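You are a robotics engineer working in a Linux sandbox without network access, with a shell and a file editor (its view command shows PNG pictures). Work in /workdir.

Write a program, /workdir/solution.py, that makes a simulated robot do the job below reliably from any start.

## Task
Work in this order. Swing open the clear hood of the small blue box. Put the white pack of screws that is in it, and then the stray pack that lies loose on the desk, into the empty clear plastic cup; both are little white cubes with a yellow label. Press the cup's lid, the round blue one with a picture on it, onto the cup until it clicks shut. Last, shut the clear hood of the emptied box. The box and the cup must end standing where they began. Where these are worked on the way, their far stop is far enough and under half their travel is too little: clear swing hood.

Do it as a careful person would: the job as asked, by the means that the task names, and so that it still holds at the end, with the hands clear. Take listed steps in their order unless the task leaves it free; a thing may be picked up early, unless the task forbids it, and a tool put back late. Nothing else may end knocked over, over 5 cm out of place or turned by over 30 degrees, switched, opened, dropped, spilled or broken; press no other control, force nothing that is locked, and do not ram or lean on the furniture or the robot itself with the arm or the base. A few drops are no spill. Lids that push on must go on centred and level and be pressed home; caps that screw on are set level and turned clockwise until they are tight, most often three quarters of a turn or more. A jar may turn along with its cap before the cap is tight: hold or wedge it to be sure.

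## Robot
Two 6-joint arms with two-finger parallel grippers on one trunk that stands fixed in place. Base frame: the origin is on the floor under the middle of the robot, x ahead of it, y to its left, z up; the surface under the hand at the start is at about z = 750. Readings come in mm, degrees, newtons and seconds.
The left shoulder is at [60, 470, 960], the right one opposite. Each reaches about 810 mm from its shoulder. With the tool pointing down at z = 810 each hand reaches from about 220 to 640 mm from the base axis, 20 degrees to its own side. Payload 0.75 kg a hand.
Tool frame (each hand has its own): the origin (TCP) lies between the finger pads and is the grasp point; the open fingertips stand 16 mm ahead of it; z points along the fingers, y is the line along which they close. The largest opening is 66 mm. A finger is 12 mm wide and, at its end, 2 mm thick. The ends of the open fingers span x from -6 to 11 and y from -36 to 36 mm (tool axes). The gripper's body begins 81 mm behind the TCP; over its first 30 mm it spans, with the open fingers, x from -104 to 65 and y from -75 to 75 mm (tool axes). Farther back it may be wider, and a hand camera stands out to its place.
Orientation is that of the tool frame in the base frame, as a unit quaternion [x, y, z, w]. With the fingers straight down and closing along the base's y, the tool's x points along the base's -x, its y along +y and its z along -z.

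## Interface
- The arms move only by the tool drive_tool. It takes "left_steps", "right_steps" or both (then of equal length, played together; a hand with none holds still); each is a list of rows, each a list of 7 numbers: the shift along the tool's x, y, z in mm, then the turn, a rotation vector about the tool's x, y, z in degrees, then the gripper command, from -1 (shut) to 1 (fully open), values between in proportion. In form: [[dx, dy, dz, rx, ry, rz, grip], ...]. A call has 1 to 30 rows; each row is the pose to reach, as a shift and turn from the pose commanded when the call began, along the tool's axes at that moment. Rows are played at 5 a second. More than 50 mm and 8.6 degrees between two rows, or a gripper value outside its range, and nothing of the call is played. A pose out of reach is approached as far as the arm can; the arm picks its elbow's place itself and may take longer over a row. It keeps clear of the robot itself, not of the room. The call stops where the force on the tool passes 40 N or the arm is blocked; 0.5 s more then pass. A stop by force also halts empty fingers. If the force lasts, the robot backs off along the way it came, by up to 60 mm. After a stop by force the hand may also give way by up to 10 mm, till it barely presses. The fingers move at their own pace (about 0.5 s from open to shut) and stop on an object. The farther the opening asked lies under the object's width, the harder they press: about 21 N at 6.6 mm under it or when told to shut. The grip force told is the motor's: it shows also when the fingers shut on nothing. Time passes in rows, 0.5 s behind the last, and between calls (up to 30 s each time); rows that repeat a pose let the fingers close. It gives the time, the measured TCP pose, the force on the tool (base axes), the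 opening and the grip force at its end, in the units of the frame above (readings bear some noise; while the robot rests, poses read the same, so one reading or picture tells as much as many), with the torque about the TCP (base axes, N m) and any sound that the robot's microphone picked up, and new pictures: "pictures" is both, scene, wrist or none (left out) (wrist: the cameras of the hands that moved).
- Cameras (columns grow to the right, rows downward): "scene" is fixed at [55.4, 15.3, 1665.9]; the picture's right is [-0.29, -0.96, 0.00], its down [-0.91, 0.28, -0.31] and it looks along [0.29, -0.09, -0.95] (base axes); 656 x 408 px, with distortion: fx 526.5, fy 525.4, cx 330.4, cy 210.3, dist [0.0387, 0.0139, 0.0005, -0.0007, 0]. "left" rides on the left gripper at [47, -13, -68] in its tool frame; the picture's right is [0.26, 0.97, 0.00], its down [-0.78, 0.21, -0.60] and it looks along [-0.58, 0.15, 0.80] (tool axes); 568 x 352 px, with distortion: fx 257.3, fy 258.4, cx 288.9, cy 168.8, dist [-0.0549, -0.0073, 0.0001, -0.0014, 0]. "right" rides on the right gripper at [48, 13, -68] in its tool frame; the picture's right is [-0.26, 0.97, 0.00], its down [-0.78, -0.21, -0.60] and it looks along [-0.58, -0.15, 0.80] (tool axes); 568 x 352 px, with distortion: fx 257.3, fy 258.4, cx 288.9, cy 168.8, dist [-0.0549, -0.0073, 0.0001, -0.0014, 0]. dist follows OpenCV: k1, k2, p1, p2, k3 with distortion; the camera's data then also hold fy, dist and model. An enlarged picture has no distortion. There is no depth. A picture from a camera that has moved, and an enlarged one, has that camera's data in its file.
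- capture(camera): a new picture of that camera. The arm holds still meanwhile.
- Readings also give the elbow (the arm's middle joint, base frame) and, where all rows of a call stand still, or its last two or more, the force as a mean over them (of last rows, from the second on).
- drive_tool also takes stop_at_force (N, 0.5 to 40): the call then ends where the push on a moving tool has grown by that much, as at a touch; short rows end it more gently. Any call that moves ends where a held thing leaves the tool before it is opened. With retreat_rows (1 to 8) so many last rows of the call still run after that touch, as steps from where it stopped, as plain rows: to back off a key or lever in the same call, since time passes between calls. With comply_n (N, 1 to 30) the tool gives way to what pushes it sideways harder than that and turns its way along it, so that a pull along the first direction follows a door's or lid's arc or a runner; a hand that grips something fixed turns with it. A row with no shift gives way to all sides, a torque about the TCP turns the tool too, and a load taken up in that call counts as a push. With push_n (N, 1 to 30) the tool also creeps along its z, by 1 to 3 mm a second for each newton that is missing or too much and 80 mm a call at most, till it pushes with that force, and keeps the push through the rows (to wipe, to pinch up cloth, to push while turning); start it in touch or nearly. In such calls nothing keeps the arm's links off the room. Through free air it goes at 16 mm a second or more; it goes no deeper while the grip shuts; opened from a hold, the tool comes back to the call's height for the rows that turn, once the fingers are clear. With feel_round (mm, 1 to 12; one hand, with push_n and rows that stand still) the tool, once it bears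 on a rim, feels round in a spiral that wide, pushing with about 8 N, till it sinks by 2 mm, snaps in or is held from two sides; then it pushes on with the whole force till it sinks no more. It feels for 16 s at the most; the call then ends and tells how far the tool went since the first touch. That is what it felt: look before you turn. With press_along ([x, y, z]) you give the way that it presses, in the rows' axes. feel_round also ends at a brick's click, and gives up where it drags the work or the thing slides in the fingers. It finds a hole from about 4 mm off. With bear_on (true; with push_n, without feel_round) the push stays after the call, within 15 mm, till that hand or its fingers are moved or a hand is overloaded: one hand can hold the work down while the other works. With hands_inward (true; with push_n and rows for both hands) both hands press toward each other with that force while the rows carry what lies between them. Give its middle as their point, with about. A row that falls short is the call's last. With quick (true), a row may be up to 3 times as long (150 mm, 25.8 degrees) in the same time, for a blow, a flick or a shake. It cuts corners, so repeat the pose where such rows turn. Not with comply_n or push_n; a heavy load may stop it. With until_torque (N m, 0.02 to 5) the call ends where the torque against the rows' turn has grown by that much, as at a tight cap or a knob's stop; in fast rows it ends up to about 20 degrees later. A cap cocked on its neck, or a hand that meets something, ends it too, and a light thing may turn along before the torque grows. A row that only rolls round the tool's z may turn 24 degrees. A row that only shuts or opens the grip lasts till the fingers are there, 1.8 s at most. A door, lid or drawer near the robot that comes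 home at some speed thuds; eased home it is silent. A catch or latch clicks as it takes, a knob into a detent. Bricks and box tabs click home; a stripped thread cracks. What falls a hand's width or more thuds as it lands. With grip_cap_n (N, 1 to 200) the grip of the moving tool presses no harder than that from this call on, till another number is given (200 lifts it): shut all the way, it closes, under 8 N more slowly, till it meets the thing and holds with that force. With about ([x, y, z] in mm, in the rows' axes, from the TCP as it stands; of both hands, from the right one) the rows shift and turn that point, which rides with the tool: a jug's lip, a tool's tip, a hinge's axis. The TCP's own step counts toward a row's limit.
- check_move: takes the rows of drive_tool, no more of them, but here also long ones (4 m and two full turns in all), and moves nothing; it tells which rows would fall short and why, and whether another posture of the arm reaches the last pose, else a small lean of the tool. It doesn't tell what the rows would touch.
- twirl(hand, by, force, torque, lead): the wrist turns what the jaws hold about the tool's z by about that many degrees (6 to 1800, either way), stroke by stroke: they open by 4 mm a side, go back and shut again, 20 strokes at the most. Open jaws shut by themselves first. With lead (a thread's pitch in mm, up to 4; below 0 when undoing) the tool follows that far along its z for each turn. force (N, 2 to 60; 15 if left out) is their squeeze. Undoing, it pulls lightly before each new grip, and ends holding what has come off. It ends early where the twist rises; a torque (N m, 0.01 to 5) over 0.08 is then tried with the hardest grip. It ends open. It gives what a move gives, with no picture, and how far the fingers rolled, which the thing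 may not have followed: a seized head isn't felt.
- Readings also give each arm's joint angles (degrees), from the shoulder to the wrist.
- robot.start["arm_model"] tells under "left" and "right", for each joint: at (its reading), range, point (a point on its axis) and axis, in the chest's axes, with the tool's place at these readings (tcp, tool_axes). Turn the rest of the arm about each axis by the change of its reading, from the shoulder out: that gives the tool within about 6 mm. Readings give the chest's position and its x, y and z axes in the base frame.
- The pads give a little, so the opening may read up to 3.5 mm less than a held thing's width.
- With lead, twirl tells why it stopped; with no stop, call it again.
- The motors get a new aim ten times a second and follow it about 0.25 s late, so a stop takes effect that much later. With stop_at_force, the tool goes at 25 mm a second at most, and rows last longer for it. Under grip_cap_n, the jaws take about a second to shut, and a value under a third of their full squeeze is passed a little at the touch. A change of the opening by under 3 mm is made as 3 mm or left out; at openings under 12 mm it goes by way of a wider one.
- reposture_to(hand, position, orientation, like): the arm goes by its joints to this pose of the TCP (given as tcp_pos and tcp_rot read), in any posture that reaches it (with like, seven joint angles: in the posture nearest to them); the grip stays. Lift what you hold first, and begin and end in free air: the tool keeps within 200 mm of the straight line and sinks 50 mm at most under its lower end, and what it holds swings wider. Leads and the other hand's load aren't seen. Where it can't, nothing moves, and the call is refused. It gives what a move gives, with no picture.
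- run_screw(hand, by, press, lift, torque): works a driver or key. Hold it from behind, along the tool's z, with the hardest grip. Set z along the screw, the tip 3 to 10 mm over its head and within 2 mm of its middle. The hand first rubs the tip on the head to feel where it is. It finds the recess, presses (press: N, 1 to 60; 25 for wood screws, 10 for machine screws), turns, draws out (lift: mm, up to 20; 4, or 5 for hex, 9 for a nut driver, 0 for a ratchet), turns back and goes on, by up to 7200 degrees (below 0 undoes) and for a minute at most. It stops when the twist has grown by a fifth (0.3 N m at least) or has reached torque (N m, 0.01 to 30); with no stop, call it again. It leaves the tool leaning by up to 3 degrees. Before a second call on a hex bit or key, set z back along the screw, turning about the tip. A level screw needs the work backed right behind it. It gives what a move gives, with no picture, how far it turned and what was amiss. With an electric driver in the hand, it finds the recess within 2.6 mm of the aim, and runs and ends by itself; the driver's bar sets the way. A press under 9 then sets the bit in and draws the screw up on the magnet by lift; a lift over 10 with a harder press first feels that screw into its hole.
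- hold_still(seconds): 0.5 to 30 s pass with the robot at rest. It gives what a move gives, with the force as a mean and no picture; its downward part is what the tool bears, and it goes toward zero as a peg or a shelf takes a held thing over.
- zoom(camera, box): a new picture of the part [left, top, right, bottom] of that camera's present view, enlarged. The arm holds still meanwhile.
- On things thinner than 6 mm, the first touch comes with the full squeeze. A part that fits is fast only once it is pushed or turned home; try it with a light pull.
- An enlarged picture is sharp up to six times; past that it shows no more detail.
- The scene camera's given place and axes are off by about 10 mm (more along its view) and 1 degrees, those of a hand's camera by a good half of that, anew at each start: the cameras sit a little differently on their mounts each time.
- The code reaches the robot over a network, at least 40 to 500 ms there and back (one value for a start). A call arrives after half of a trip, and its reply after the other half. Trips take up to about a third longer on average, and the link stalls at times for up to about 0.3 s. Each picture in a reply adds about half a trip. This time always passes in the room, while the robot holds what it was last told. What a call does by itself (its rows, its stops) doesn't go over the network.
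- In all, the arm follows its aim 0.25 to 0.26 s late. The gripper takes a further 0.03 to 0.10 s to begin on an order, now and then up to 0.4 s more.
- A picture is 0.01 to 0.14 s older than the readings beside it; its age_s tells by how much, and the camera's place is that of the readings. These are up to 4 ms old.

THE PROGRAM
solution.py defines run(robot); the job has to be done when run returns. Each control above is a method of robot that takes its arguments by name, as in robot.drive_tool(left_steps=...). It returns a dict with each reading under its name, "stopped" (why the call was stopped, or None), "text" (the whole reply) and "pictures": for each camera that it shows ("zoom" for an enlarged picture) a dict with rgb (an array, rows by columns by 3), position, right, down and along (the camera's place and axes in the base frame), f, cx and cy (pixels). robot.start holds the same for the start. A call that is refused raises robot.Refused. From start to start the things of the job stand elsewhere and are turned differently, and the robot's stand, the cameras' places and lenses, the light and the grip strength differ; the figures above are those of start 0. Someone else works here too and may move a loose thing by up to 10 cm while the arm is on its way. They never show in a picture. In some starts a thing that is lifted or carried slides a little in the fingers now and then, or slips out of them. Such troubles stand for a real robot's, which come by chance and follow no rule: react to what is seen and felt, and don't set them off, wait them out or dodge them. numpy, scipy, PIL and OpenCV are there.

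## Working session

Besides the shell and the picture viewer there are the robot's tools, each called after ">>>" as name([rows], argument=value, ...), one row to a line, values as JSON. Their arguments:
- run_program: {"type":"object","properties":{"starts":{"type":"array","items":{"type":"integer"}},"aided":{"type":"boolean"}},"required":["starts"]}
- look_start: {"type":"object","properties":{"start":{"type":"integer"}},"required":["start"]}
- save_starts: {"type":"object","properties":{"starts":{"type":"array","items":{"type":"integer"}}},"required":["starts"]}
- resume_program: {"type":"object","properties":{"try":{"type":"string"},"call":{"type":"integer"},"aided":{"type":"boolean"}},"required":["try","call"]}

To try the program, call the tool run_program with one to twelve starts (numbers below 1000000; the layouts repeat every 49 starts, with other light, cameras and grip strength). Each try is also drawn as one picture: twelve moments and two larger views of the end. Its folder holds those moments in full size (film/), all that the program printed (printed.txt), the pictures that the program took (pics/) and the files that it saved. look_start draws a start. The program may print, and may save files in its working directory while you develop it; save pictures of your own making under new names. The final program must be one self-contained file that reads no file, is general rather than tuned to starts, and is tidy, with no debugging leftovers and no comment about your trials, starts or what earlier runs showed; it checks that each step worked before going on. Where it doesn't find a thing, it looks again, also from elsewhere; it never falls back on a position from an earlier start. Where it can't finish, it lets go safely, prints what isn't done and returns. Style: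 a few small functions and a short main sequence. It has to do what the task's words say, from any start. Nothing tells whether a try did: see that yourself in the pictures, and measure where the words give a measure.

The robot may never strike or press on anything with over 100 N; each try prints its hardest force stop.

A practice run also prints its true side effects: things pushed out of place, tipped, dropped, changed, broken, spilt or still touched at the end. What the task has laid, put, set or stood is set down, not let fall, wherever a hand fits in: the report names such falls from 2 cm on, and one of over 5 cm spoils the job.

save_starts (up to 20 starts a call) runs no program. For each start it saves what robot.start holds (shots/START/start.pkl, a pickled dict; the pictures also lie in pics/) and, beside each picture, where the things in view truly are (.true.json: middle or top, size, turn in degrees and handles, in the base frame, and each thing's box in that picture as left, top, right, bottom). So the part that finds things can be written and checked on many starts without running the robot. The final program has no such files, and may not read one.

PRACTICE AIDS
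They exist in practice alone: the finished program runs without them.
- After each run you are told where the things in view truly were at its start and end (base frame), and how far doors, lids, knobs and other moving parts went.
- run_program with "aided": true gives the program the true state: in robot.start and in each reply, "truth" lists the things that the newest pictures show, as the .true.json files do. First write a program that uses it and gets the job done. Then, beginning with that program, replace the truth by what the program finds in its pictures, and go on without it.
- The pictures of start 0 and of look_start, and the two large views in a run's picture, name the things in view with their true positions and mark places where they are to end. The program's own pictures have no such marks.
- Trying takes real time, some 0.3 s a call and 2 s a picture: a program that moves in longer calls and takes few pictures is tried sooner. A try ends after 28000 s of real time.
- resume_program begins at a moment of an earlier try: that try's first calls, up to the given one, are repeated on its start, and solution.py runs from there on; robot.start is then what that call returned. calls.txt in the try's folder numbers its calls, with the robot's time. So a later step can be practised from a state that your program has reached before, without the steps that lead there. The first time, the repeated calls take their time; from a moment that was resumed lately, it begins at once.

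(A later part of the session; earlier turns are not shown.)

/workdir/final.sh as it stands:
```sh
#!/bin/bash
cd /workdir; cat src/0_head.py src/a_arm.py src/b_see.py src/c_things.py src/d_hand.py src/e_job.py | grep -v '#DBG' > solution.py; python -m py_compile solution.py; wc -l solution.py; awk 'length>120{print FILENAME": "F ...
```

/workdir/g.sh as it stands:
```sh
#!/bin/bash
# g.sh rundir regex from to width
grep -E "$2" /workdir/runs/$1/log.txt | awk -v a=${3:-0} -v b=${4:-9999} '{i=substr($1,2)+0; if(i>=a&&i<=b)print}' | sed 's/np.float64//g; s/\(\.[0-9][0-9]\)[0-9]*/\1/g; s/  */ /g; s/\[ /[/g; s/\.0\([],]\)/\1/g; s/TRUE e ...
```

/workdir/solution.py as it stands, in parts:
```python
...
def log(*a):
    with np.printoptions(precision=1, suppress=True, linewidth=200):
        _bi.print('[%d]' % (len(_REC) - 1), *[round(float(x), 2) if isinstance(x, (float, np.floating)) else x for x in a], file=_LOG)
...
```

>>> run_program(starts=[1323,1330,1331,1332,1333,1334,1335,1336,1337,1338,1339,1340], aided=true)

```text
start 1323: the program ran to its end; ended at 834 s after 342 calls; force stops 0; side effects: none; picture: runs/064_start1323/film.png
truly, at the start (base frame, mm): clear swing hood middle [418.0, 75.0, 803.0], turned to -0.0 degrees (shut 0.0, open 72.0); sealed pack of screws middle [417.0, 75.0, 765.0], turned -90.0 degrees; clear water cup middle [337.0, 113.0, 795.0], turned -91.0 degrees; sealed pack of screws middle [289.0, -217.0, 761.0], turned -124.0 degrees; blue bottle cap middle [488.0, 279.0, 1061.0], turned -50.0 degrees; large water bottle middle [488.0, 279.0, 907.0], turned -50.0 degrees; blue cup lid middle [380.0, -250.0, 863.0], turned -90.0 degrees; blue swing-hood box middle [429.0, 75.0, 772.0], turned -90.0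 degrees; white talc bottle middle [380.0, -250.0, 803.0], turned -90.0 degrees; steel wristwatch middle [682.0, 63.0, 899.0], turned -62.0 degrees; loudspeaker module middle [484.0, -168.0, 755.0], turned -87.0 degrees; red precision screwdriver middle [559.0, -46.0, 754.0], turned -131.0 degrees; watch bracelet end middle [710.0, 78.0, 897.0], turned to -0.0 degrees (shut 0.0, open 100.0); white phone battery middle [533.0, -146.0, 755.0], turned -87.0 degrees; small black screwdriver middle [604.0, 43.0, 753.0], turned 58.0 degrees; opened grey phone middle [547.0, -145.0, 753.0], turned -87.0 degrees
truly, at the end (base frame, mm): clear swing hood middle [418.0, 79.0, 803.0], turned to -0.0 degrees (shut 0.0, open 72.0); sealed pack of screws middle [332.0, 110.0, 780.0], turned -153.0 degrees; clear water cup middle [331.0, 110.0, 795.0], turned -114.0 degrees; blue bottle cap middle [488.0, 279.0, 1061.0], turned -50.0 degrees; large water bottle middle [488.0, 279.0, 907.0], turned -50.0 degrees; black head mount plate middle [474.0, -494.0, 758.0], turned -86.0 degrees; short side strap middle [472.0, -459.0, 757.0]; blue cup lid middle [331.0, 110.0, 840.0], turned -82.0 degrees; black head strap middle [518.0, -496.0, 759.0]; light blue taped cable middle [486.0, -653.0, 713.0]; white talc bottle cap middle [380.0, -250.0, 855.0], turned -90.0 degrees; white talc bottle middle [380.0, -250.0, 803.0], turned -90.0 degrees
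truly, parts that move: clear swing hood turns from 0 (shut) to 72 (open) degrees: -0 at the start, -0 to 72 on the way, -0 at the end; watch bracelet end turns from 0 (shut) to 100 (open) degrees: -0 at the start, -0 to -0 on the way, -0 at the end; warmer switch slides from 0 (shut) to 16 (open) mm: -0 at the start, -0 to -0 on the way, -0 at the end
Trouble: the pack is not where it was
Done.

start 1330: the program ran to its end; ended at 467 s after 238 calls; force stops 0; side effects: none; picture: runs/064_start1330/film.png
truly, at the start (base frame, mm): clear swing hood middle [468.0, 25.0, 803.0], turned to -0.0 degrees (shut 0.0, open 72.0); sealed pack of screws middle [467.0, 25.0, 765.0], turned -90.0 degrees; clear water cup middle [379.0, -175.0, 795.0], turned 100.0 degrees; sealed pack of screws middle [304.0, -185.0, 761.0], turned 147.0 degrees; blue cup lid middle [430.0, -300.0, 863.0], turned -90.0 degrees; blue swing-hood box middle [479.0, 25.0, 772.0], turned -90.0 degrees; large water bottle middle [538.0, 229.0, 907.0], turned -50.0 degrees; white talc bottle middle [430.0, -300.0, 803.0], turned -90.0 degrees; red precision screwdriver middle [609.0, -96.0, 754.0], turned -131.0 degrees; loudspeaker module middle [534.0, -218.0, 755.0], turned -87.0 degrees; steel wristwatch middle [732.0, 13.0, 899.0], turned -62.0 degrees; white phone battery middle [583.0, -196.0, 755.0], turned -87.0 degrees; small black screwdriver middle [654.0, -7.0, 753.0], turned 58.0 degrees; used tissue wad middle [596.0, -251.0, 753.0]; opened grey phone middle [597.0, -195.0, 753.0], turned -87.0 degrees; blue pry stick middle [673.0, -35.0, 753.0], turned -120.0 degrees
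truly, at the end (base frame, mm): clear swing hood middle [467.0, 25.0, 803.0], turned to -0.0 degrees (shut 0.0, open 72.0); clear water cup middle [378.0, -177.0, 795.0], turned 95.0 degrees; black head mount plate middle [524.0, -544.0, 758.0], turned -86.0 degrees; large water bottle middle [538.0, 229.0, 907.0], turned -50.0 degrees; short side strap middle [522.0, -509.0, 757.0]; white talc bottle cap middle [430.0, -300.0, 855.0], turned -90.0 degrees; black head strap middle [568.0, -546.0, 759.0]; white talc bottle middle [430.0, -300.0, 803.0], turned -90.0 degrees; warmer switch middle [487.0, 664.0, 783.0], slid to -0.0 (shut 0.0, open 16.0); light blue taped cable middle [536.0, -703.0, 713.0]
truly, parts that move: clear swing hood turns from 0 (shut) to 72 (open) degrees: -0 at the start, -0 to 72 on the way, -0 at the end; warmer switch slides from 0 (shut) to 16 (open) mm: -0 at the start, -0 to -0 on the way, -0 at the end; watch bracelet end turns from 0 (shut) to 100 (open) degrees: -0 at the start, -0 to -0 on the way, -0 at the end
Done.

start 1331: the program ran to its end; ended at 537 s after 280 calls; force stops 0; side effects: none; picture: runs/064_start1331/film.png
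truly, at the start (base frame, mm): clear swing hood middle [518.0, 125.0, 803.0], turned to -0.0 degrees (shut 0.0, open 72.0); sealed pack of screws middle [517.0, 125.0, 765.0], turned -90.0 degrees; clear water cup middle [430.0, -89.0, 795.0], turned 37.0 degrees; sealed pack of screws middle [324.0, -119.0, 761.0], turned -154.0 degrees; blue cup lid middle [480.0, -200.0, 863.0], turned -90.0 degrees; white talc bottle middle [480.0, -200.0, 803.0], turned -90.0 degrees; blue swing-hood box middle [529.0, 125.0, 772.0], turned -90.0 degrees; large water bottle middle [588.0, 329.0, 907.0], turned -50.0 degrees; loudspeaker module middle [584.0, -118.0, 755.0], turned -87.0 degrees; used tissue wad middle [646.0, -151.0, 753.0]; white phone battery middle [633.0, -96.0, 755.0], turned -87.0 degrees; short side strap middle [572.0, -409.0, 757.0]; opened grey phone middle [647.0, -95.0, 753.0], turned -87.0 degrees; green main board middle [666.0, -250.0, 755.0], turned 112.0 degrees; black head mount plate middle [574.0, -444.0, 758.0], turned -86.0 degrees; black main board middle [697.0, -92.0, 755.0], turned -87.0 degrees
truly, at the end (base frame, mm): clear swing hood middle [517.0, 125.0, 803.0], turned to -0.0 degrees (shut 0.0, open 72.0); clear water cup middle [432.0, -85.0, 795.0], turned 37.0 degrees; large water bottle middle [588.0, 329.0, 907.0], turned -50.0 degrees; black head mount plate middle [574.0, -444.0, 758.0], turned -86.0 degrees; light blue taped cable middle [586.0, -603.0, 713.0]; short side strap middle [572.0, -409.0, 757.0]
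truly, parts that move: clear swing hood turns from 0 (shut) to 72 (open) degrees: -0 at the start, -0 to 72 on the way, -0 at the end; watch bracelet end turns from 0 (shut) to 100 (open) degrees: -0 at the start, -0 to -0 on the way, -0 at the end
Trouble: the stray is not where it was
Done.

start 1332: the program ran to its end; ended at 478 s after 246 calls; force stops 0; side effects: none; picture: runs/064_start1332/film.png
truly, at the start (base frame, mm): clear swing hood middle [518.0, 75.0, 803.0], turned to -0.0 degrees (shut 0.0, open 72.0); sealed pack of screws middle [517.0, 75.0, 765.0], turned -90.0 degrees; clear water cup middle [408.0, -180.0, 795.0], turned -30.0 degrees; sealed pack of screws middle [308.0, -332.0, 761.0], turned -63.0 degrees; blue cup lid middle [480.0, -250.0, 863.0], turned -90.0 degrees; blue swing-hood box middle [529.0, 75.0, 772.0], turned -90.0 degrees; large water bottle middle [588.0, 279.0, 907.0], turned -50.0 degrees; white talc bottle middle [480.0, -250.0, 803.0], turned -90.0 degrees; red precision screwdriver middle [659.0, -46.0, 754.0], turned -131.0 degrees; loudspeaker module middle [584.0, -168.0, 755.0], turned -87.0 degrees; white phone battery middle [633.0, -146.0, 755.0], turned -87.0 degrees; opened grey phone middle [647.0, -145.0, 753.0], turned -87.0 degrees; steel wristwatch middle [782.0, 62.0, 899.0], turned -62.0 degrees
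truly, at the end (base frame, mm): clear swing hood middle [515.0, 74.0, 803.0], turned to -0.0 degrees (shut 0.0, open 72.0); clear water cup middle [407.0, -180.0, 795.0], turned -31.0 degrees; large water bottle middle [588.0, 279.0, 907.0], turned -50.0 degrees; black head mount plate middle [574.0, -495.0, 758.0], turned -86.0 degrees; short side strap middle [572.0, -459.0, 757.0]; white talc bottle cap middle [480.0, -250.0, 855.0], turned -90.0 degrees; light blue taped cable middle [586.0, -653.0, 713.0]
truly, parts that move: clear swing hood turns from 0 (shut) to 72 (open) degrees: -0 at the start, -0 to 72 on the way, -0 at the end; watch bracelet end turns from 0 (shut) to 100 (open) degrees: -0 at the start, -0 to -0 on the way, -0 at the end
Done.

start 1333: the program ran to its end; ended at 538 s after 283 calls; force stops 0; side effects: none; picture: runs/064_start1333/film.png
truly, at the start (base frame, mm): clear swing hood middle [468.0, 25.0, 803.0], turned to -0.0 degrees (shut 0.0, open 72.0); sealed pack of screws middle [467.0, 25.0, 765.0], turned -90.0 degrees; clear water cup middle [307.0, -84.0, 795.0], turned 75.0 degrees; sealed pack of screws middle [284.0, -200.0, 761.0], turned -172.0 degrees; blue cup lid middle [430.0, -300.0, 863.0], turned -90.0 degrees; white talc bottle middle [430.0, -300.0, 803.0], turned -90.0 degrees; blue bottle cap middle [538.0, 229.0, 1061.0], turned -50.0 degrees; large water bottle middle [538.0, 229.0, 907.0], turned -50.0 degrees; loudspeaker module middle [534.0, -218.0, 755.0], turned -87.0 degrees; blue swing-hood box middle [479.0, 25.0, 772.0], turned -90.0 degrees; used tissue wad middle [596.0, -251.0, 753.0]; white phone battery middle [583.0, -196.0, 755.0], turned -87.0 degrees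; green main board middle [616.0, -350.0, 755.0], turned 112.0 degrees; short side strap middle [522.0, -509.0, 757.0]; opened grey phone middle [597.0, -195.0, 753.0], turned -87.0 degrees; black head mount plate middle [524.0, -544.0, 758.0], turned -86.0 degrees
truly, at the end (base frame, mm): clear swing hood middle [471.0, 26.0, 803.0], turned to -0.0 degrees (shut 0.0, open 72.0); clear water cup middle [308.0, -81.0, 795.0], turned 76.0 degrees; black head mount plate middle [524.0, -544.0, 758.0], turned -86.0 degrees; large water bottle middle [538.0, 229.0, 907.0], turned -50.0 degrees; white talc bottle cap middle [430.0, -300.0, 855.0], turned -90.0 degrees; short side strap middle [522.0, -509.0, 757.0]; black head strap middle [568.0, -546.0, 759.0]; white talc bottle middle [430.0, -300.0, 803.0], turned -90.0 degrees; light blue taped cable middle [536.0, -703.0, 713.0]
truly, parts that move: clear swing hood turns from 0 (shut) to 72 (open) degrees: -0 at the start, -0 to 72 on the way, -0 at the end; watch bracelet end turns from 0 (shut) to 100 (open) degrees: -0 at the start, -0 to -0 on the way, -0 at the end; warmer switch slides from 0 (shut) to 16 (open) mm: -0 at the start, -0 to -0 on the way, -0 at the end
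Done.

start 1334: the program ran to its end; ended at 813 s after 394 calls; force stops 0; side effects: none; picture: runs/064_start1334/film.png
truly, at the start (base frame, mm): clear swing hood middle [468.0, 75.0, 803.0], turned to -0.0 degrees (shut 0.0, open 72.0); sealed pack of screws middle [467.0, 75.0, 765.0], turned -90.0 degrees; clear water cup middle [303.0, 45.0, 795.0], turned 68.0 degrees; sealed pack of screws middle [318.0, -281.0, 761.0], turned -119.0 degrees; blue cup lid middle [430.0, -250.0, 863.0], turned -90.0 degrees; white talc bottle middle [430.0, -250.0, 803.0], turned -90.0 degrees; blue bottle cap middle [538.0, 279.0, 1061.0], turned -50.0 degrees; loudspeaker module middle [534.0, -168.0, 755.0], turned -87.0 degrees; large water bottle middle [538.0, 279.0, 907.0], turned -50.0 degrees; blue swing-hood box middle [479.0, 75.0, 772.0], turned -90.0 degrees; white phone battery middle [583.0, -146.0, 755.0], turned -87.0 degrees; used tissue wad middle [596.0, -201.0, 753.0]; opened grey phone middle [597.0, -145.0, 753.0], turned -87.0 degrees; red precision screwdriver middle [609.0, -46.0, 754.0], turned -131.0 degrees
truly, at the end (base frame, mm): clear swing hood middle [465.0, 75.0, 803.0], turned to -0.0 degrees (shut 0.0, open 72.0); sealed pack of screws middle [301.0, 46.0, 780.0], turned 147.0 degrees; clear water cup middle [301.0, 45.0, 795.0], turned 68.0 degrees; sealed pack of screws middle [302.0, 47.0, 802.0], turned 154.0 degrees; large water bottle middle [538.0, 279.0, 907.0], turned -50.0 degrees; black head mount plate middle [524.0, -495.0, 758.0], turned -86.0 degrees; short side strap middle [522.0, -459.0, 757.0]; light blue taped cable middle [536.0, -653.0, 713.0]; white talc bottle cap middle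 [430.0, -250.0, 855.0], turned -90.0 degrees; blue cup lid middle [301.0, 45.0, 840.0], turned -61.0 degrees
truly, parts that move: clear swing hood turns from 0 (shut) to 72 (open) degrees: -0 at the start, -0 to 72 on the way, -0 at the end; watch bracelet end turns from 0 (shut) to 100 (open) degrees: -0 at the start, -0 to -0 on the way, -0 at the end; warmer switch slides from 0 (shut) to 16 (open) mm: -0 at the start, -0 to -0 on the way, -0 at the end
Trouble: the pack has slipped from the fingers
Trouble: the pack is not where it was
Done.

start 1335: the program ran to its end; ended at 536 s after 257 calls; force stops 0; side effects: none; picture: runs/064_start1335/film.png
truly, at the start (base frame, mm): clear swing hood middle [468.0, 25.0, 803.0], turned to -0.0 degrees (shut 0.0, open 72.0); sealed pack of screws middle [467.0, 25.0, 765.0], turned -90.0 degrees; clear water cup middle [290.0, -185.0, 795.0], turned -46.0 degrees; sealed pack of screws middle [288.0, -375.0, 761.0], turned -125.0 degrees; blue cup lid middle [430.0, -300.0, 863.0], turned -90.0 degrees; white talc bottle middle [430.0, -300.0, 803.0], turned -90.0 degrees; blue bottle cap middle [538.0, 229.0, 1061.0], turned -50.0 degrees; blue swing-hood box middle [479.0, 25.0, 772.0], turned -90.0 degrees; large water bottle middle [538.0, 229.0, 907.0], turned -50.0 degrees; loudspeaker module middle [534.0, -218.0, 755.0], turned -87.0 degrees; white phone battery middle [583.0, -196.0, 755.0], turned -87.0 degrees; used tissue wad middle [596.0, -251.0, 753.0]; opened grey phone middle [597.0, -195.0, 753.0], turned -87.0 degrees
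truly, at the end (base frame, mm): clear swing hood middle [464.0, 28.0, 803.0], turned to -0.0 degrees (shut 0.0, open 72.0); clear water cup middle [288.0, -187.0, 795.0], turned -50.0 degrees; blue bottle cap middle [538.0, 229.0, 1061.0], turned -50.0 degrees; large water bottle middle [538.0, 229.0, 907.0], turned -50.0 degrees; black head mount plate middle [524.0, -545.0, 758.0], turned -86.0 degrees; short side strap middle [522.0, -509.0, 757.0]; white talc bottle cap middle [430.0, -300.0, 855.0], turned -90.0 degrees; black head strap middle [568.0, -547.0, 759.0]; white talc bottle middle [430.0, -300.0, 803.0], turned -90.0 degrees; light blue taped cable middle [536.0, -703.0, 713.0]
truly, parts that move: clear swing hood turns from 0 (shut) to 72 (open) degrees: -0 at the start, -0 to 72 on the way, -0 at the end; watch bracelet end turns from 0 (shut) to 100 (open) degrees: -0 at the start, -0 to -0 on the way, -0 at the end
Done.

start 1336: the program ran to its end; ended at 683 s after 301 calls; force stops 0; side effects: none; picture: runs/064_start1336/film.png
truly, at the start (base frame, mm): clear swing hood middle [518.0, 75.0, 803.0], turned to -0.0 degrees (shut 0.0, open 72.0); sealed pack of screws middle [517.0, 75.0, 765.0], turned -90.0 degrees; clear water cup middle [424.0, -112.0, 795.0], turned 102.0 degrees; sealed pack of screws middle [320.0, -227.0, 761.0], turned -13.0 degrees; blue cup lid middle [480.0, -250.0, 863.0], turned -90.0 degrees; warmer switch middle [537.0, 714.0, 783.0], slid to -0.0 (shut 0.0, open 16.0); white talc bottle middle [480.0, -250.0, 803.0], turned -90.0 degrees; screen warmer middle [620.0, 780.0, 785.0], turned -90.0 degrees; blue opening pick middle [539.0, 935.0, 750.0], turned -81.0 degrees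; blue opening pick middle [579.0, 936.0, 750.0], turned -100.0 degrees
truly, at the end (base frame, mm): clear swing hood middle [513.0, 79.0, 803.0], turned to -0.0 degrees (shut 0.0, open 72.0); clear water cup middle [426.0, -114.0, 795.0], turned 106.0 degrees; blue bottle cap middle [588.0, 279.0, 1061.0], turned -50.0 degrees; large water bottle middle [588.0, 279.0, 907.0], turned -50.0 degrees; black head mount plate middle [574.0, -495.0, 758.0], turned -86.0 degrees; short side strap middle [572.0, -459.0, 757.0]; white talc bottle cap middle [480.0, -250.0, 855.0], turned -90.0 degrees
truly, parts that move: clear swing hood turns from 0 (shut) to 72 (open) degrees: -0 at the start, -0 to 72 on the way, -0 at the end; warmer switch slides from 0 (shut) to 16 (open) mm: -0 at the start, -0 to -0 on the way, -0 at the end; watch bracelet end turns from 0 (shut) to 100 (open) degrees: -0 at the start, -0 to -0 on the way, -0 at the end
Trouble: the pack is not where it was
Done.

start 1337: the program ran to its end; ended at 459 s after 235 calls; force stops 0; side effects: none; picture: runs/064_start1337/film.png
truly, at the start (base frame, mm): clear swing hood middle [518.0, 25.0, 803.0], turned to -0.0 degrees (shut 0.0, open 72.0); sealed pack of screws middle [517.0, 25.0, 765.0], turned -90.0 degrees; clear water cup middle [446.0, -169.0, 795.0], turned -120.0 degrees; sealed pack of screws middle [307.0, -135.0, 761.0], turned -130.0 degrees; blue bottle cap middle [588.0, 229.0, 1061.0], turned -50.0 degrees; blue swing-hood box middle [529.0, 25.0, 772.0], turned -90.0 degrees; blue cup lid middle [480.0, -300.0, 863.0], turned -90.0 degrees; large water bottle middle [588.0, 229.0, 907.0], turned -50.0 degrees; white talc bottle middle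 [480.0, -300.0, 803.0], turned -90.0 degrees; red precision screwdriver middle [659.0, -96.0, 754.0], turned -131.0 degrees; loudspeaker module middle [584.0, -218.0, 755.0], turned -87.0 degrees; steel wristwatch middle [782.0, 12.0, 899.0], turned -62.0 degrees
truly, at the end (base frame, mm): clear swing hood middle [515.0, 25.0, 803.0], turned to -0.0 degrees (shut 0.0, open 72.0); clear water cup middle [445.0, -168.0, 795.0], turned -119.0 degrees; blue bottle cap middle [588.0, 229.0, 1061.0], turned -50.0 degrees; white talc bottle cap middle [480.0, -300.0, 855.0], turned -90.0 degrees; black head mount plate middle [574.0, -545.0, 758.0], turned -86.0 degrees; short side strap middle [572.0, -509.0, 757.0]; large water bottle middle [588.0, 229.0, 907.0], turned -50.0 degrees; white talc bottle middle [480.0, -300.0, 803.0], turned -90.0 degrees; black head strap middle [618.0, -547.0, 759.0]
truly, parts that move: clear swing hood turns from 0 (shut) to 72 (open) degrees: -0 at the start, -0 to 72 on the way, -0 at the end; warmer switch slides from 0 (shut) to 16 (open) mm: -0 at the start, -0 to -0 on the way, -0 at the end; watch bracelet end turns from 0 (shut) to 100 (open) degrees: -0 at the start, -0 to -0 on the way, -0 at the end
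Done.

start 1338: the program ran to its end; ended at 605 s after 296 calls; force stops 0; side effects: none; picture: runs/064_start1338/film.png
truly, at the start (base frame, mm): clear swing hood middle [468.0, 75.0, 803.0], turned to -0.0 degrees (shut 0.0, open 72.0); sealed pack of screws middle [467.0, 75.0, 765.0], turned -90.0 degrees; clear water cup middle [349.0, 0.0, 795.0], turned -133.0 degrees; sealed pack of screws middle [314.0, -88.0, 761.0], turned 2.0 degrees; blue cup lid middle [430.0, -250.0, 863.0], turned -90.0 degrees; blue bottle cap middle [538.0, 279.0, 1061.0], turned -50.0 degrees; white talc bottle middle [430.0, -250.0, 803.0], turned -90.0 degrees; large water bottle middle [538.0, 279.0, 907.0], turned -50.0 degrees; blue swing-hood box middle [479.0, 75.0, 772.0], turned -90.0 degrees; loudspeaker module middle [534.0, -168.0, 755.0], turned -87.0 degrees; white phone battery middle [583.0, -146.0, 755.0], turned -87.0 degrees; used tissue wad middle [596.0, -201.0, 753.0]; opened grey phone middle [597.0, -145.0, 753.0], turned -87.0 degrees; steel wristwatch middle [732.0, 62.0, 899.0], turned -62.0 degrees; red precision screwdriver middle [609.0, -46.0, 754.0], turned -131.0 degrees
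truly, at the end (base frame, mm): clear swing hood middle [474.0, 72.0, 803.0], turned to 0.0 degrees (shut 0.0, open 72.0); clear water cup middle [349.0, 1.0, 795.0], turned -134.0 degrees; blue bottle cap middle [538.0, 279.0, 1061.0], turned -50.0 degrees; large water bottle middle [538.0, 279.0, 907.0], turned -50.0 degrees; black head mount plate middle [524.0, -495.0, 758.0], turned -86.0 degrees; short side strap middle [522.0, -459.0, 757.0]; black head strap middle [568.0, -497.0, 759.0]; light blue taped cable middle [536.0, -653.0, 713.0]; white talc bottle cap middle [430.0, -250.0, 855.0], turned -90.0 degrees
truly, parts that move: clear swing hood turns from 0 (shut) to 72 (open) degrees: -0 at the start, -0 to 72 on the way, 0 at the end; watch bracelet end turns from 0 (shut) to 100 (open) degrees: -0 at the start, -0 to -0 on the way, -0 at the end; warmer switch slides from 0 (shut) to 16 (open) mm: -0 at the start, -0 to -0 on the way, -0 at the end
Done.

start 1339: the program ran to its end; ended at 492 s after 246 calls; force stops 0; side effects: none; picture: runs/064_start1339/film.png
truly, at the start (base frame, mm): clear swing hood middle [468.0, 75.0, 803.0], turned to -0.0 degrees (shut 0.0, open 72.0); sealed pack of screws middle [467.0, 75.0, 765.0], turned -90.0 degrees; clear water cup middle [403.0, -97.0, 795.0], turned 44.0 degrees; sealed pack of screws middle [323.0, -70.0, 761.0], turned 29.0 degrees; blue cup lid middle [430.0, -250.0, 863.0], turned -90.0 degrees; white talc bottle middle [430.0, -250.0, 803.0], turned -90.0 degrees; blue bottle cap middle [538.0, 279.0, 1061.0], turned -50.0 degrees; blue swing-hood box middle [479.0, 75.0, 772.0], turned -90.0 degrees; large water bottle middle [538.0, 279.0, 907.0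], turned -50.0 degrees; loudspeaker module middle [534.0, -168.0, 755.0], turned -87.0 degrees; white phone battery middle [583.0, -146.0, 755.0], turned -87.0 degrees; red precision screwdriver middle [609.0, -46.0, 754.0], turned -131.0 degrees; opened grey phone middle [597.0, -145.0, 753.0], turned -87.0 degrees; used tissue wad middle [596.0, -201.0, 753.0]; steel wristwatch middle [732.0, 63.0, 899.0], turned -62.0 degrees; black main board middle [647.0, -142.0, 755.0], turned -87.0 degrees
truly, at the end (base frame, mm): clear swing hood middle [468.0, 77.0, 803.0], turned to -0.0 degrees (shut 0.0, open 72.0); blue bottle cap middle [538.0, 279.0, 1061.0], turned -50.0 degrees; large water bottle middle [538.0, 279.0, 907.0], turned -50.0 degrees; black head mount plate middle [524.0, -494.0, 758.0], turned -86.0 degrees; short side strap middle [522.0, -459.0, 757.0]; white talc bottle cap middle [430.0, -250.0, 855.0], turned -90.0 degrees; light blue taped cable middle [536.0, -653.0, 713.0]; warmer switch middle [487.0, 714.0, 783.0], slid to -0.0 (shut 0.0, open 16.0); white talc bottle middle [430.0, -250.0, 803.0], turned -90.0 degrees
truly, parts that move: clear swing hood turns from 0 (shut) to 72 (open) degrees: -0 at the start, -0 to 72 on the way, -0 at the end; warmer switch slides from 0 (shut) to 16 (open) mm: -0 at the start, -0 to -0 on the way, -0 at the end; watch bracelet end turns from 0 (shut) to 100 (open) degrees: -0 at the start, -0 to -0 on the way, -0 at the end
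Done.

start 1340: the program ran to its end; ended at 473 s after 233 calls; force stops 0; side effects: none; picture: runs/064_start1340/film.png
truly, at the start (base frame, mm): clear swing hood middle [568.0, 175.0, 803.0], turned to -0.0 degrees (shut 0.0, open 72.0); sealed pack of screws middle [567.0, 175.0, 765.0], turned -90.0 degrees; clear water cup middle [383.0, 14.0, 795.0], turned 16.0 degrees; sealed pack of screws middle [305.0, -22.0, 761.0], turned 14.0 degrees; blue cup lid middle [530.0, -150.0, 863.0], turned -90.0 degrees; blue bottle cap middle [638.0, 379.0, 1061.0], turned -50.0 degrees; white talc bottle middle [530.0, -150.0, 803.0], turned -90.0 degrees
truly, at the end (base frame, mm): clear swing hood middle [565.0, 173.0, 803.0], turned to -0.0 degrees (shut 0.0, open 72.0); clear water cup middle [383.0, 14.0, 795.0], turned 17.0 degrees; sealed pack of screws middle [381.0, 11.0, 802.0], turned 51.0 degrees; large water bottle middle [638.0, 379.0, 907.0], turned -50.0 degrees
truly, parts that move: clear swing hood turns from 0 (shut) to 72 (open) degrees: -0 at the start, -0 to 72 on the way, -0 at the end; watch bracelet end turns from 0 (shut) to 100 (open) degrees: -0 at the start, -0 to -0 on the way, -0 at the end
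Done.
```

```bash
cd /workdir; python au.py 064; grep -h "TROUBLE\|SOUND.*thud" runs/064_start*/log.txt | cut -c1-300
```

```text
064_start1323 lift 0 tilt {'cup': 3, 'lid': 3} off {'cup': 6, 'box': 4} lid [([0, 0, 45], 0)] press [] ['233:snap', '279:click'] [('121', 'the pack is not where it was ')]
064_start1330 lift 1.0 tilt {} off {'cup': 2} lid [([0, 0, 45], 0)] press [] ['183:snap', '227:click'] []
064_start1331 lift 1.0 tilt {'box': 2} off {'cup': 4} lid [([0, 0, 48], 1)] press ['8'] ['228:snap', '269:click'] [('138', 'the stray is not where it was ')]
064_start1332 lift 0 tilt {} off {'box': 3} lid [([0, 0, 46], 0)] press ['19'] ['193:snap', '235:click'] []
064_start1333 lift 0 tilt {'cup': 2, 'lid': 2} off {'cup': 3, 'box': 3} lid [([-1, -1, 45], 1)] press [] ['201:snap', '244:click'] []
064_start1334 lift 2.0 tilt {'box': 3} off {'cup': 2, 'box': 3} lid [([-1, 0, 46], 0)] press ['16'] ['130:thud', '315:snap', '355:click'] [('130', 'the pack has slipped from the fingers '), ('187', 'the pack is not where it was ')]
064_start1335 lift 3.0 tilt {'box': 4} off {'cup': 2, 'box': 5} lid [([0, -1, 45], 1)] press [] ['203:snap', '246:click'] []
064_start1336 lift 0 tilt {'lid': 4} off {'cup': 2, 'box': 6} lid [([0, -1, 46], 0)] press ['12'] ['247:snap', '290:click'] [('130', 'the pack is not where it was ')]
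064_start1337 lift 0 tilt {'lid': 2} off {'box': 3} lid [([0, 0, 44], 0)] press [] ['181:snap', '224:click'] []
064_start1338 lift 0 tilt {} off {'box': 6} lid [([0, 0, 46], 0)] press ['12'] ['217:snap', '258:click'] []
064_start1339 lift 1.0 tilt {'cup': 2} off {'cup': 3, 'box': 2} lid [([1, 1, 48], 0)] press ['19'] ['195:snap', '235:click'] []
064_start1340 lift 1.0 tilt {'cup': 2, 'lid': 2} off {'box': 4} lid [([0, 1, 46], 1)] press ['8'] ['181:snap', '222:click'] []
[121] TROUBLE the pack is not where it was [('hood', 72.0, [420.0, 74.0, 788.0]), ('screws', [321.0, 13.0, 761.0], 0), ('cup', [372.0, -62.0, 795.0], 0), ('screws', [289.0, -217.0, 761.0], 0), ('lid', [380.0, -250.0, 863.0], 0)]
[138] TROUBLE the stray is not where it was [('hood', 72.0, [508.0, 128.0, 788.0]), ('screws', [432.0, -88.0, 782.0], 6), ('cup', [431.0, -88.0, 795.0], 0), ('screws', [300.0, -197.0, 761.0], 0), ('lid', [480.0, -200.0, 863.0], 0)]
[130] SOUND heard: thud
[130] TROUBLE the pack has slipped from the fingers [('hood', 72.0, [466.0, 76.0, 788.0]), ('screws', [254.0, 220.0, 761.0], 180), ('cup', [304.0, -63.0, 795.0], 0), ('screws', [318.0, -281.0, 761.0], 0), ('lid', [430.0, -250.0, 863.0], 0)]
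[187] TROUBLE the pack is not where it was []
[130] TROUBLE the pack is not where it was [('hood', 72.0, [522.0, 74.0, 788.0]), ('screws', [386.0, 63.0, 761.0], 0), ('cup', [424.0, -112.0, 795.0], 0), ('screws', [320.0, -227.0, 761.0], 0), ('lid', [480.0, -250.0, 863.0], 0)]
```

```bash
cd /workdir && ./g.sh 064_start1334 "." 120 232 200 | grep -v -- "->  *\[" | head -130
```

```text
[120] left sight box [475.9 75.4 757.2] [0.1 -0.1 -0.6] [72.6] 0.57
[121] left sight pack [467.1 75.8 775.6] [0.4 0.1 0.9] [] 0.83
[121] pack in box -8.86 -0.08 1.43
[122] left move [388.8 76.5 814.6] err [0.3 1.3 0.6] [0.1 0. 0.2] F [2.3 -3.1 3.9] w 39.6
[123] left move [422.3 76.2 792.8] err [1.6 -0.7 0.5] [-0.2 0.2 0.4] F [-6.6 11.9 6.8] w 39.6
[124] label [-0.1 2. -0.4] [-0.3 0.4 0.1] 0.8
[125] left move [428.9 78.1 788. ] err [0.1 -0.3 0.2] [0. -0.1 -0.3] F [-0.4 -2.3 4.9] w 39.6
[126] left move [451.5 77.9 773.3] err [-1. 0.9 -0.6] [0.4 0. -0.6] F [-8.2 11.9 7.5] w 39.6
[127] left grip 0 16 -> 25.3 13.6
[128] left move [401.2 78.4 807.9] err [0.1 1.3 -0.7] [-0.2 0.2 0.4] F [7.2 -12.6 -10.7] w 25.3
[129] left move [401.3 79.7 877.2] err [-0.8 0.5 -0.2] [0.2 -0.1 -0.2] F [-1.2 1.3 -9.5] w 25.3
[130] STOPPED stopped in row 5 (left hand): the held thing left the tool; the commanded pose is now the measured one
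[130] SOUND heard: thud
[130] TROUBLE the pack has slipped from the fingers [('hood', 72, [466, 76, 788]), ('screws', [254, 220, 761], 180), ('cup', [304, -63, 795], 0), ('screws', [318, -281, 761], 0), ('lid', [430, -250, 8
[131] left swing [250.9 251.7 1010. ] err [-0.3 0.4 2.6] low 937.52
[132] left swing [259.9 439.9 1040. ] err [-0.3 -0.7 1.4] low 1017.1
[133] left move [259.9 439.9 1040. ] err [-0.6 0.7 -2. ] [-0.6 0.7 0.1] F [-0.2 -0.1 6.5] w 66.0
[142] survey box 758.0 [477.2 77.8 759.4] [11.9 12.9 13.3 37.8 44.6 45. ] e [11.2 1.8] 72.0
[142] survey lid 866.0 [444.1 -249.2 868.5] [18.6 18.8 19.7 22.2 42. 85.5] e [14.1 0.8] 
[142] survey cup 839.5 [315.1 -62.7 841.3] [22.5 22.6 28.8 35.1 58.6 70.9] e [11.1 0.3] 
[142] survey stray 771.5 [331.4 -282.8 772.9] [73. 73.1 73.9 96. 96.9 97.4] e [13.4 -1.8] 
[142] survey pack 771.5 [262.6 221.1 771.9] [51.5 56.4 56.5 59.7 73.9 96. ] e [8.6 1.1] 
[143] left swing [277.4 278.1 1010. ] err [1.4 -0.1 1.2] low 1010.0
[144] left swing [391.9 177.1 954.3] err [0.2 -1.9 -0.2] low 954.26
[145] left move [391.9 177.1 954.3] err [-0.9 -2.9 -0.7] [-0. 0.2 -0.3] F [7.8 -10.6 0.2] w 66.0
[146] left sight box [475.6 77.1 758.1] [0.4 3.4 0.2] [70.2] 0.55
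[147] left swing [424.1 96.9 930. ] err [-1.4 -0.2 -1.3] low 930.0
[148] left move [424.1 96.9 883.6] err [-0.9 -0.8 -2.1] [-0.1 0.1 -0.3] F [2.3 -3. 6.1] w 66.0
[149] left sight box [477.1 77. 757.4] [0.5 0.6 -0.1] [72.8] 0.55
[150] left move [423.6 96.1 930. ] err [0.2 0.2 -5.2] [0.4 0.2 0.2] F [0.1 1.6 -8.4] w 66.0
[151] left swing [262.3 262.2 1010. ] err [-2.6 0.9 3.8] low 935.04
[152] left swing [259.9 439.9 1040. ] err [0.3 1.1 2.4] low 1018.14
[153] left move [259.9 439.9 1040. ] err [0.3 1.9 -0.7] [-0.2 0.3 0.1] F [0. -1.7 5.6] w 66.0
[154] right swing [214.3 -224.6 1010. ] err [0.4 2.5 3.7] low 1010.0
[155] right swing [235.9 -190.4 1010. ] err [-2. -2.4 -1.4] low 1010.0
[156] right move [235.9 -190.4 1010. ] err [-1.1 -0.6 -0.2] [-0.5 0.3 0.2] F [-6.1 -11.4 -6.8] w 65.8
[156] right mount 7 [3.9 1.6 6.7] 0.76
[157] right sight cup [290.5 -62.6 841.8] [0.3 -0.3 -0.1] [] 0.74
[158] right swing [213.7 -224.3 1010. ] err [-1.3 -0.6 3.5] low 1009.84
[159] right swing [279.9 -600.1 1040. ] err [0.1 -1.2 -2.4] low 1015.14
[160] right move [279.9 -600.1 1040. ] err [-0.5 -1.2 -1.7] [0.6 0.3 0.3] F [9.7 -5.7 4.8] w 65.8
[161] left swing [228.9 234.2 1010. ] err [0.6 2.2 2. ] low 1010.0
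[162] left swing [238.6 220.8 930. ] err [0.5 -0.9 0.6] low 929.99
[163] left move [238.6 220.8 926. ] err [0.1 -1. 0.7] [-0.2 -0.2 -0.2] F [0.9 -3.3 6.9] w 66.0
[164] left sight pack [264.3 220.9 775.1] [5.1 2.3 -34.3] [] 0.97
[165] left move [283.6 208.2 858.4] err [-1.3 -1.6 0.7] [0.2 -0.1 -0.8] F [-9.4 9.4 2. ] w 66.0
[166] left sight pack [265.4 221.4 770.6] [2.7 2.1 -35. ] [] 0.97
[167] left move [275.1 214.8 815. ] err [1.5 -0.9 0.1] [-0.3 -0.1 -0.1] F [2.3 -3.2 6.2] w 66.0
[168] left sight pack [264.9 222. 769.8] [0.9 0.7 -35.2] [] 0.97
[169] left move [274.8 214.5 794.9] err [-0.8 -0.5 -0.3] [0.2 0.2 -0.2] F [2.9 -0.7 5.7] w 46.0
[170] left move [270.6 217.5 775.6] err [-1.2 -2. -0. ] [-0. 0.1 -0.2] F [1.8 -4.5 6.4] w 42.9
[171] left grip 0 16 -> 25.3 14.1
[172] left move [280.1 210.8 824.1] err [-0.9 -0.2 -1.5] [0. 0.5 -0.1] F [-1.1 1.2 -9.1] w 25.3
[173] left move [279.1 210.6 930. ] err [-0. 0.7 -0.5] [0. -0. 0.2] F [-1.1 -0.2 -9. ] w 25.3
[174] left swing [315.4 61.6 930. ] err [-1.2 -0.8 0.4] low 928.62
[175] left move [315.4 61.6 801. ] err [-1.5 1.4 0.4] [0.4 0.1 -0.1] F [-0.4 -1.1 5. ] w 25.3
[176] left move [315.4 61.6 776. ] err [-0.8 0.4 -1.8] [0.1 0.4 0.1] F [0.5 -0.6 5.5] w 25.3
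[177] left grip 41.3 200 -> 41.1 0.0
[178] left move [314.4 62. 814. ] err [-0.3 0.4 -4.1] [0.6 0.3 -0.3] F [-1.7 1.6 -9.4] w 41.1
[179] left move [314.1 62.3 930. ] err [-1.1 1.5 -1.2] [0. 0.2 0. ] F [0.5 -0.2 -8.9] w 66.0
[180] left swing [213.3 223.8 1010. ] err [-0.3 1.6 3.3] low 935.34
[181] left swing [259.9 439.9 1040. ] err [0.7 -0.4 1.2] low 1017.09
[182] left move [259.9 439.9 1040. ] err [0.1 0.2 -0.4] [-0.9 0.1 -0.1] F [0.1 -1.6 2.7] w 66.0
[183] right swing [183.2 -207.6 1010. ] err [-1. 2. 3.3] low 1010.0
[185] right swing [288.9 17.3 931.5] err [-5.7 -0.2 -5.2] low 931.5
[186] right move [288.9 17.3 931.5] err [-1.9 1.3 -0.2] [0.1 0. 0.1] F [8.2 18.1 0.2] w 65.8
[187] right sight pack [288.2 58.5 771.5] [0.1 0.2 -46.7] [] 0.52
[187] TROUBLE the pack is not where it was []
[189] right swing [182.1 -207.1 1010. ] err [0.7 -1.6 6.1] low 938.35
[190] right swing [279.9 -600.1 1040. ] err [-0.3 -0.5 -2.8] low 1017.53
[191] right move [279.9 -600.1 1040. ] err [-0.2 -0.1 -1.8] [0.7 0.1 0.2] F [7.5 -4.6 3.1] w 65.8
[200] survey box 758.0 [477.2 77.8 759.4] [11.8 13.5 13.7 37.5 44.4 44.8] e [11.2 1.8] 72.0
[200] survey lid 866.0 [444.1 -249.2 868.6] [18.1 19.1 19.9 22.1 41.8 85.6] e [14.1 0.8] 
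[200] survey cup 839.5 [315.2 -62.6 841.3] [25.8 26. 28.8 35.2 59.1 70.6] e [11.2 0.4] 
[200] survey stray 771.5 [331.4 -282.8 772.9] [73. 73. 96. 96.8 97.1 97.3] e [13.4 -1.8] 
[200] survey pack 771.5 [307.5 55.6 772.6] [57.6 60.7 72.1 72.8 96. 97.1] e [10.5 0.6] 
[201] left swing [277.4 278.1 1010. ] err [0.8 0.4 -1. ] low 1010.0
[202] left swing [391.9 177.2 954.3] err [-0.5 -2.4 0.7] low 954.26
[203] left move [391.9 177.2 954.3] err [-0.8 -1.3 -1.6] [-0.1 -0.2 -0.4] F [10.3 -13.6 0.2] w 66.0
[204] left sight box [476.3 77.7 758.1] [0.3 3.4 0.4] [69.8] 0.57
[205] left swing [424.7 97.4 930. ] err [-1.3 -1. 0.2] low 930.0
[206] left move [424.7 97.4 883.6] err [-1. -1.4 2.2] [0.1 0.1 -0.1] F [2.7 -3.6 7. ] w 66.0
[207] left sight box [477.5 77.2 757.7] [0.2 0.7 0.2] [73.] 0.55
[208] left move [424.1 95.9 930. ] err [-0.5 0.4 -5.2] [0.7 0.4 0.1] F [-1.1 0.5 -8.8] w 66.0
[209] left swing [262.2 262.1 1010. ] err [-0.1 1.3 3.3] low 935.1
[210] left swing [259.9 439.9 1040. ] err [-0. 0.1 1.5] low 1017.76
[211] left move [259.9 439.9 1040. ] err [-0. 1.4 -1.4] [-0.2 0.5 0.3] F [-0.3 1.5 2.2] w 66.0
[212] right swing [214.4 -224.7 1010. ] err [0.1 0.2 2. ] low 1010.0
[213] right swing [236.1 -190.3 1010. ] err [-1.2 -1.1 -0.8] low 1010.0
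[214] right move [236.1 -190.3 1010. ] err [-0.1 -0.6 0. ] [-0. 0.1 0.2] F [-7.5 -9.7 -6.2] w 65.8
[215] right sight cup [293. -64.6 841. ] [0.5 -0.3 -0. ] [] 0.71
[216] right swing [253. 21.8 931.5] err [-1.2 1.3 -3.5] low 931.5
[217] right move [253. 21.8 931.5] err [-2. 1.4 -1.2] [-0.3 0.1 -0.2] F [8.1 20.8 0.7] w 65.8
[218] right sight pack [285.2 55.9 770.9] [-1. 0.5 -46.8] [] 0.97
[219] right move [278.8 40.7 861.5] err [-3.3 0.3 -2. ] [0. 0.2 -0.1] F [-8.9 -19.3 1.4] w 65.8
[220] right sight pack [284.9 56.2 770.5] [-1. 0.3 -46.7] [] 0.97
[221] right move [280.7 46.8 816.5] err [-2.5 0.7 -1.1] [0.1 0.4 -0.1] F [-9.7 -20.6 3.3] w 65.8
[222] right sight pack [284.4 56.2 770.1] [-0.6 0.1 -46.7] [] 0.97
[223] right move [286.5 58.2 797. ] err [-1.8 -1.2 -0.6] [-0.3 0.1 -0.2] F [-7.7 -17.4 3.6] w 43.8
[224] right move [286.5 58.2 797. ] err [0.6 1.2 -1.4] [0.2 -0.2 -0.2] F [-11.3 -23.1 1.9] w 43.8
[225] right move [286.5 58.2 797. ] err [-0.8 -2.8 -3.4] [-0.6 0.2 0.1] F [7.8 21.2 -6.2] w 43.8
[226] right move [286.5 58.2 797. ] err [0.8 2.1 2.7] [0.4 -0.1 -0. ] F [7.2 17.6 -4.3] w 43.8
[227] right move [286.5 58.2 777. ] err [0.2 -2.2 -3.3] [-0.5 0. -0.2] F [-1.2 -3.2 4.5] w 43.8
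[228] right grip 0 16 -> 25.3 14.4
[229] right move [286.5 58.2 827. ] err [1.3 -1.5 -1.9] [-0.3 -0.1 -0. ] F [0. -1.9 -7.9] w 25.3
[230] right move [273.5 23.6 930. ] err [-0.4 0.7 0.6] [0.3 0.1 0.1] F [6.4 15.8 -1.3] w 25.3
[231] right swing [378.3 -112.5 949.5] err [0.4 0.4 1.5] low 933.22
[232] right move [378.3 -112.5 949.5] err [-2.2 0.9 -0.5] [0. 0.1 0.3] F [2.4 1.9 6. ] w 25.3
```

```bash
cd /workdir && ./final.sh; wc -l solution.py; awk 'length>120' solution.py | wc -l; grep -c "DBG\|log(\|pickle\|open(" solution.py; grep -n "log(\|open(" solution.py; md5sum solution.py; python -m pyflakes solution.py 2>&1 | head; cp solution.py bak/solution_065.py; rm -rf bak/src_065; cp -r src bak/src_065
```

```text
1349 solution.py
1349 solution.py
0
1
266:        self.light = light = np.log(cv2.GaussianBlur(rgb.astype(np.float32), (0, 0), 0.8) + 20)
1df320e135ab36e3633c0209e13aaa37  solution.py
python3.13: No module named pyflakes
```

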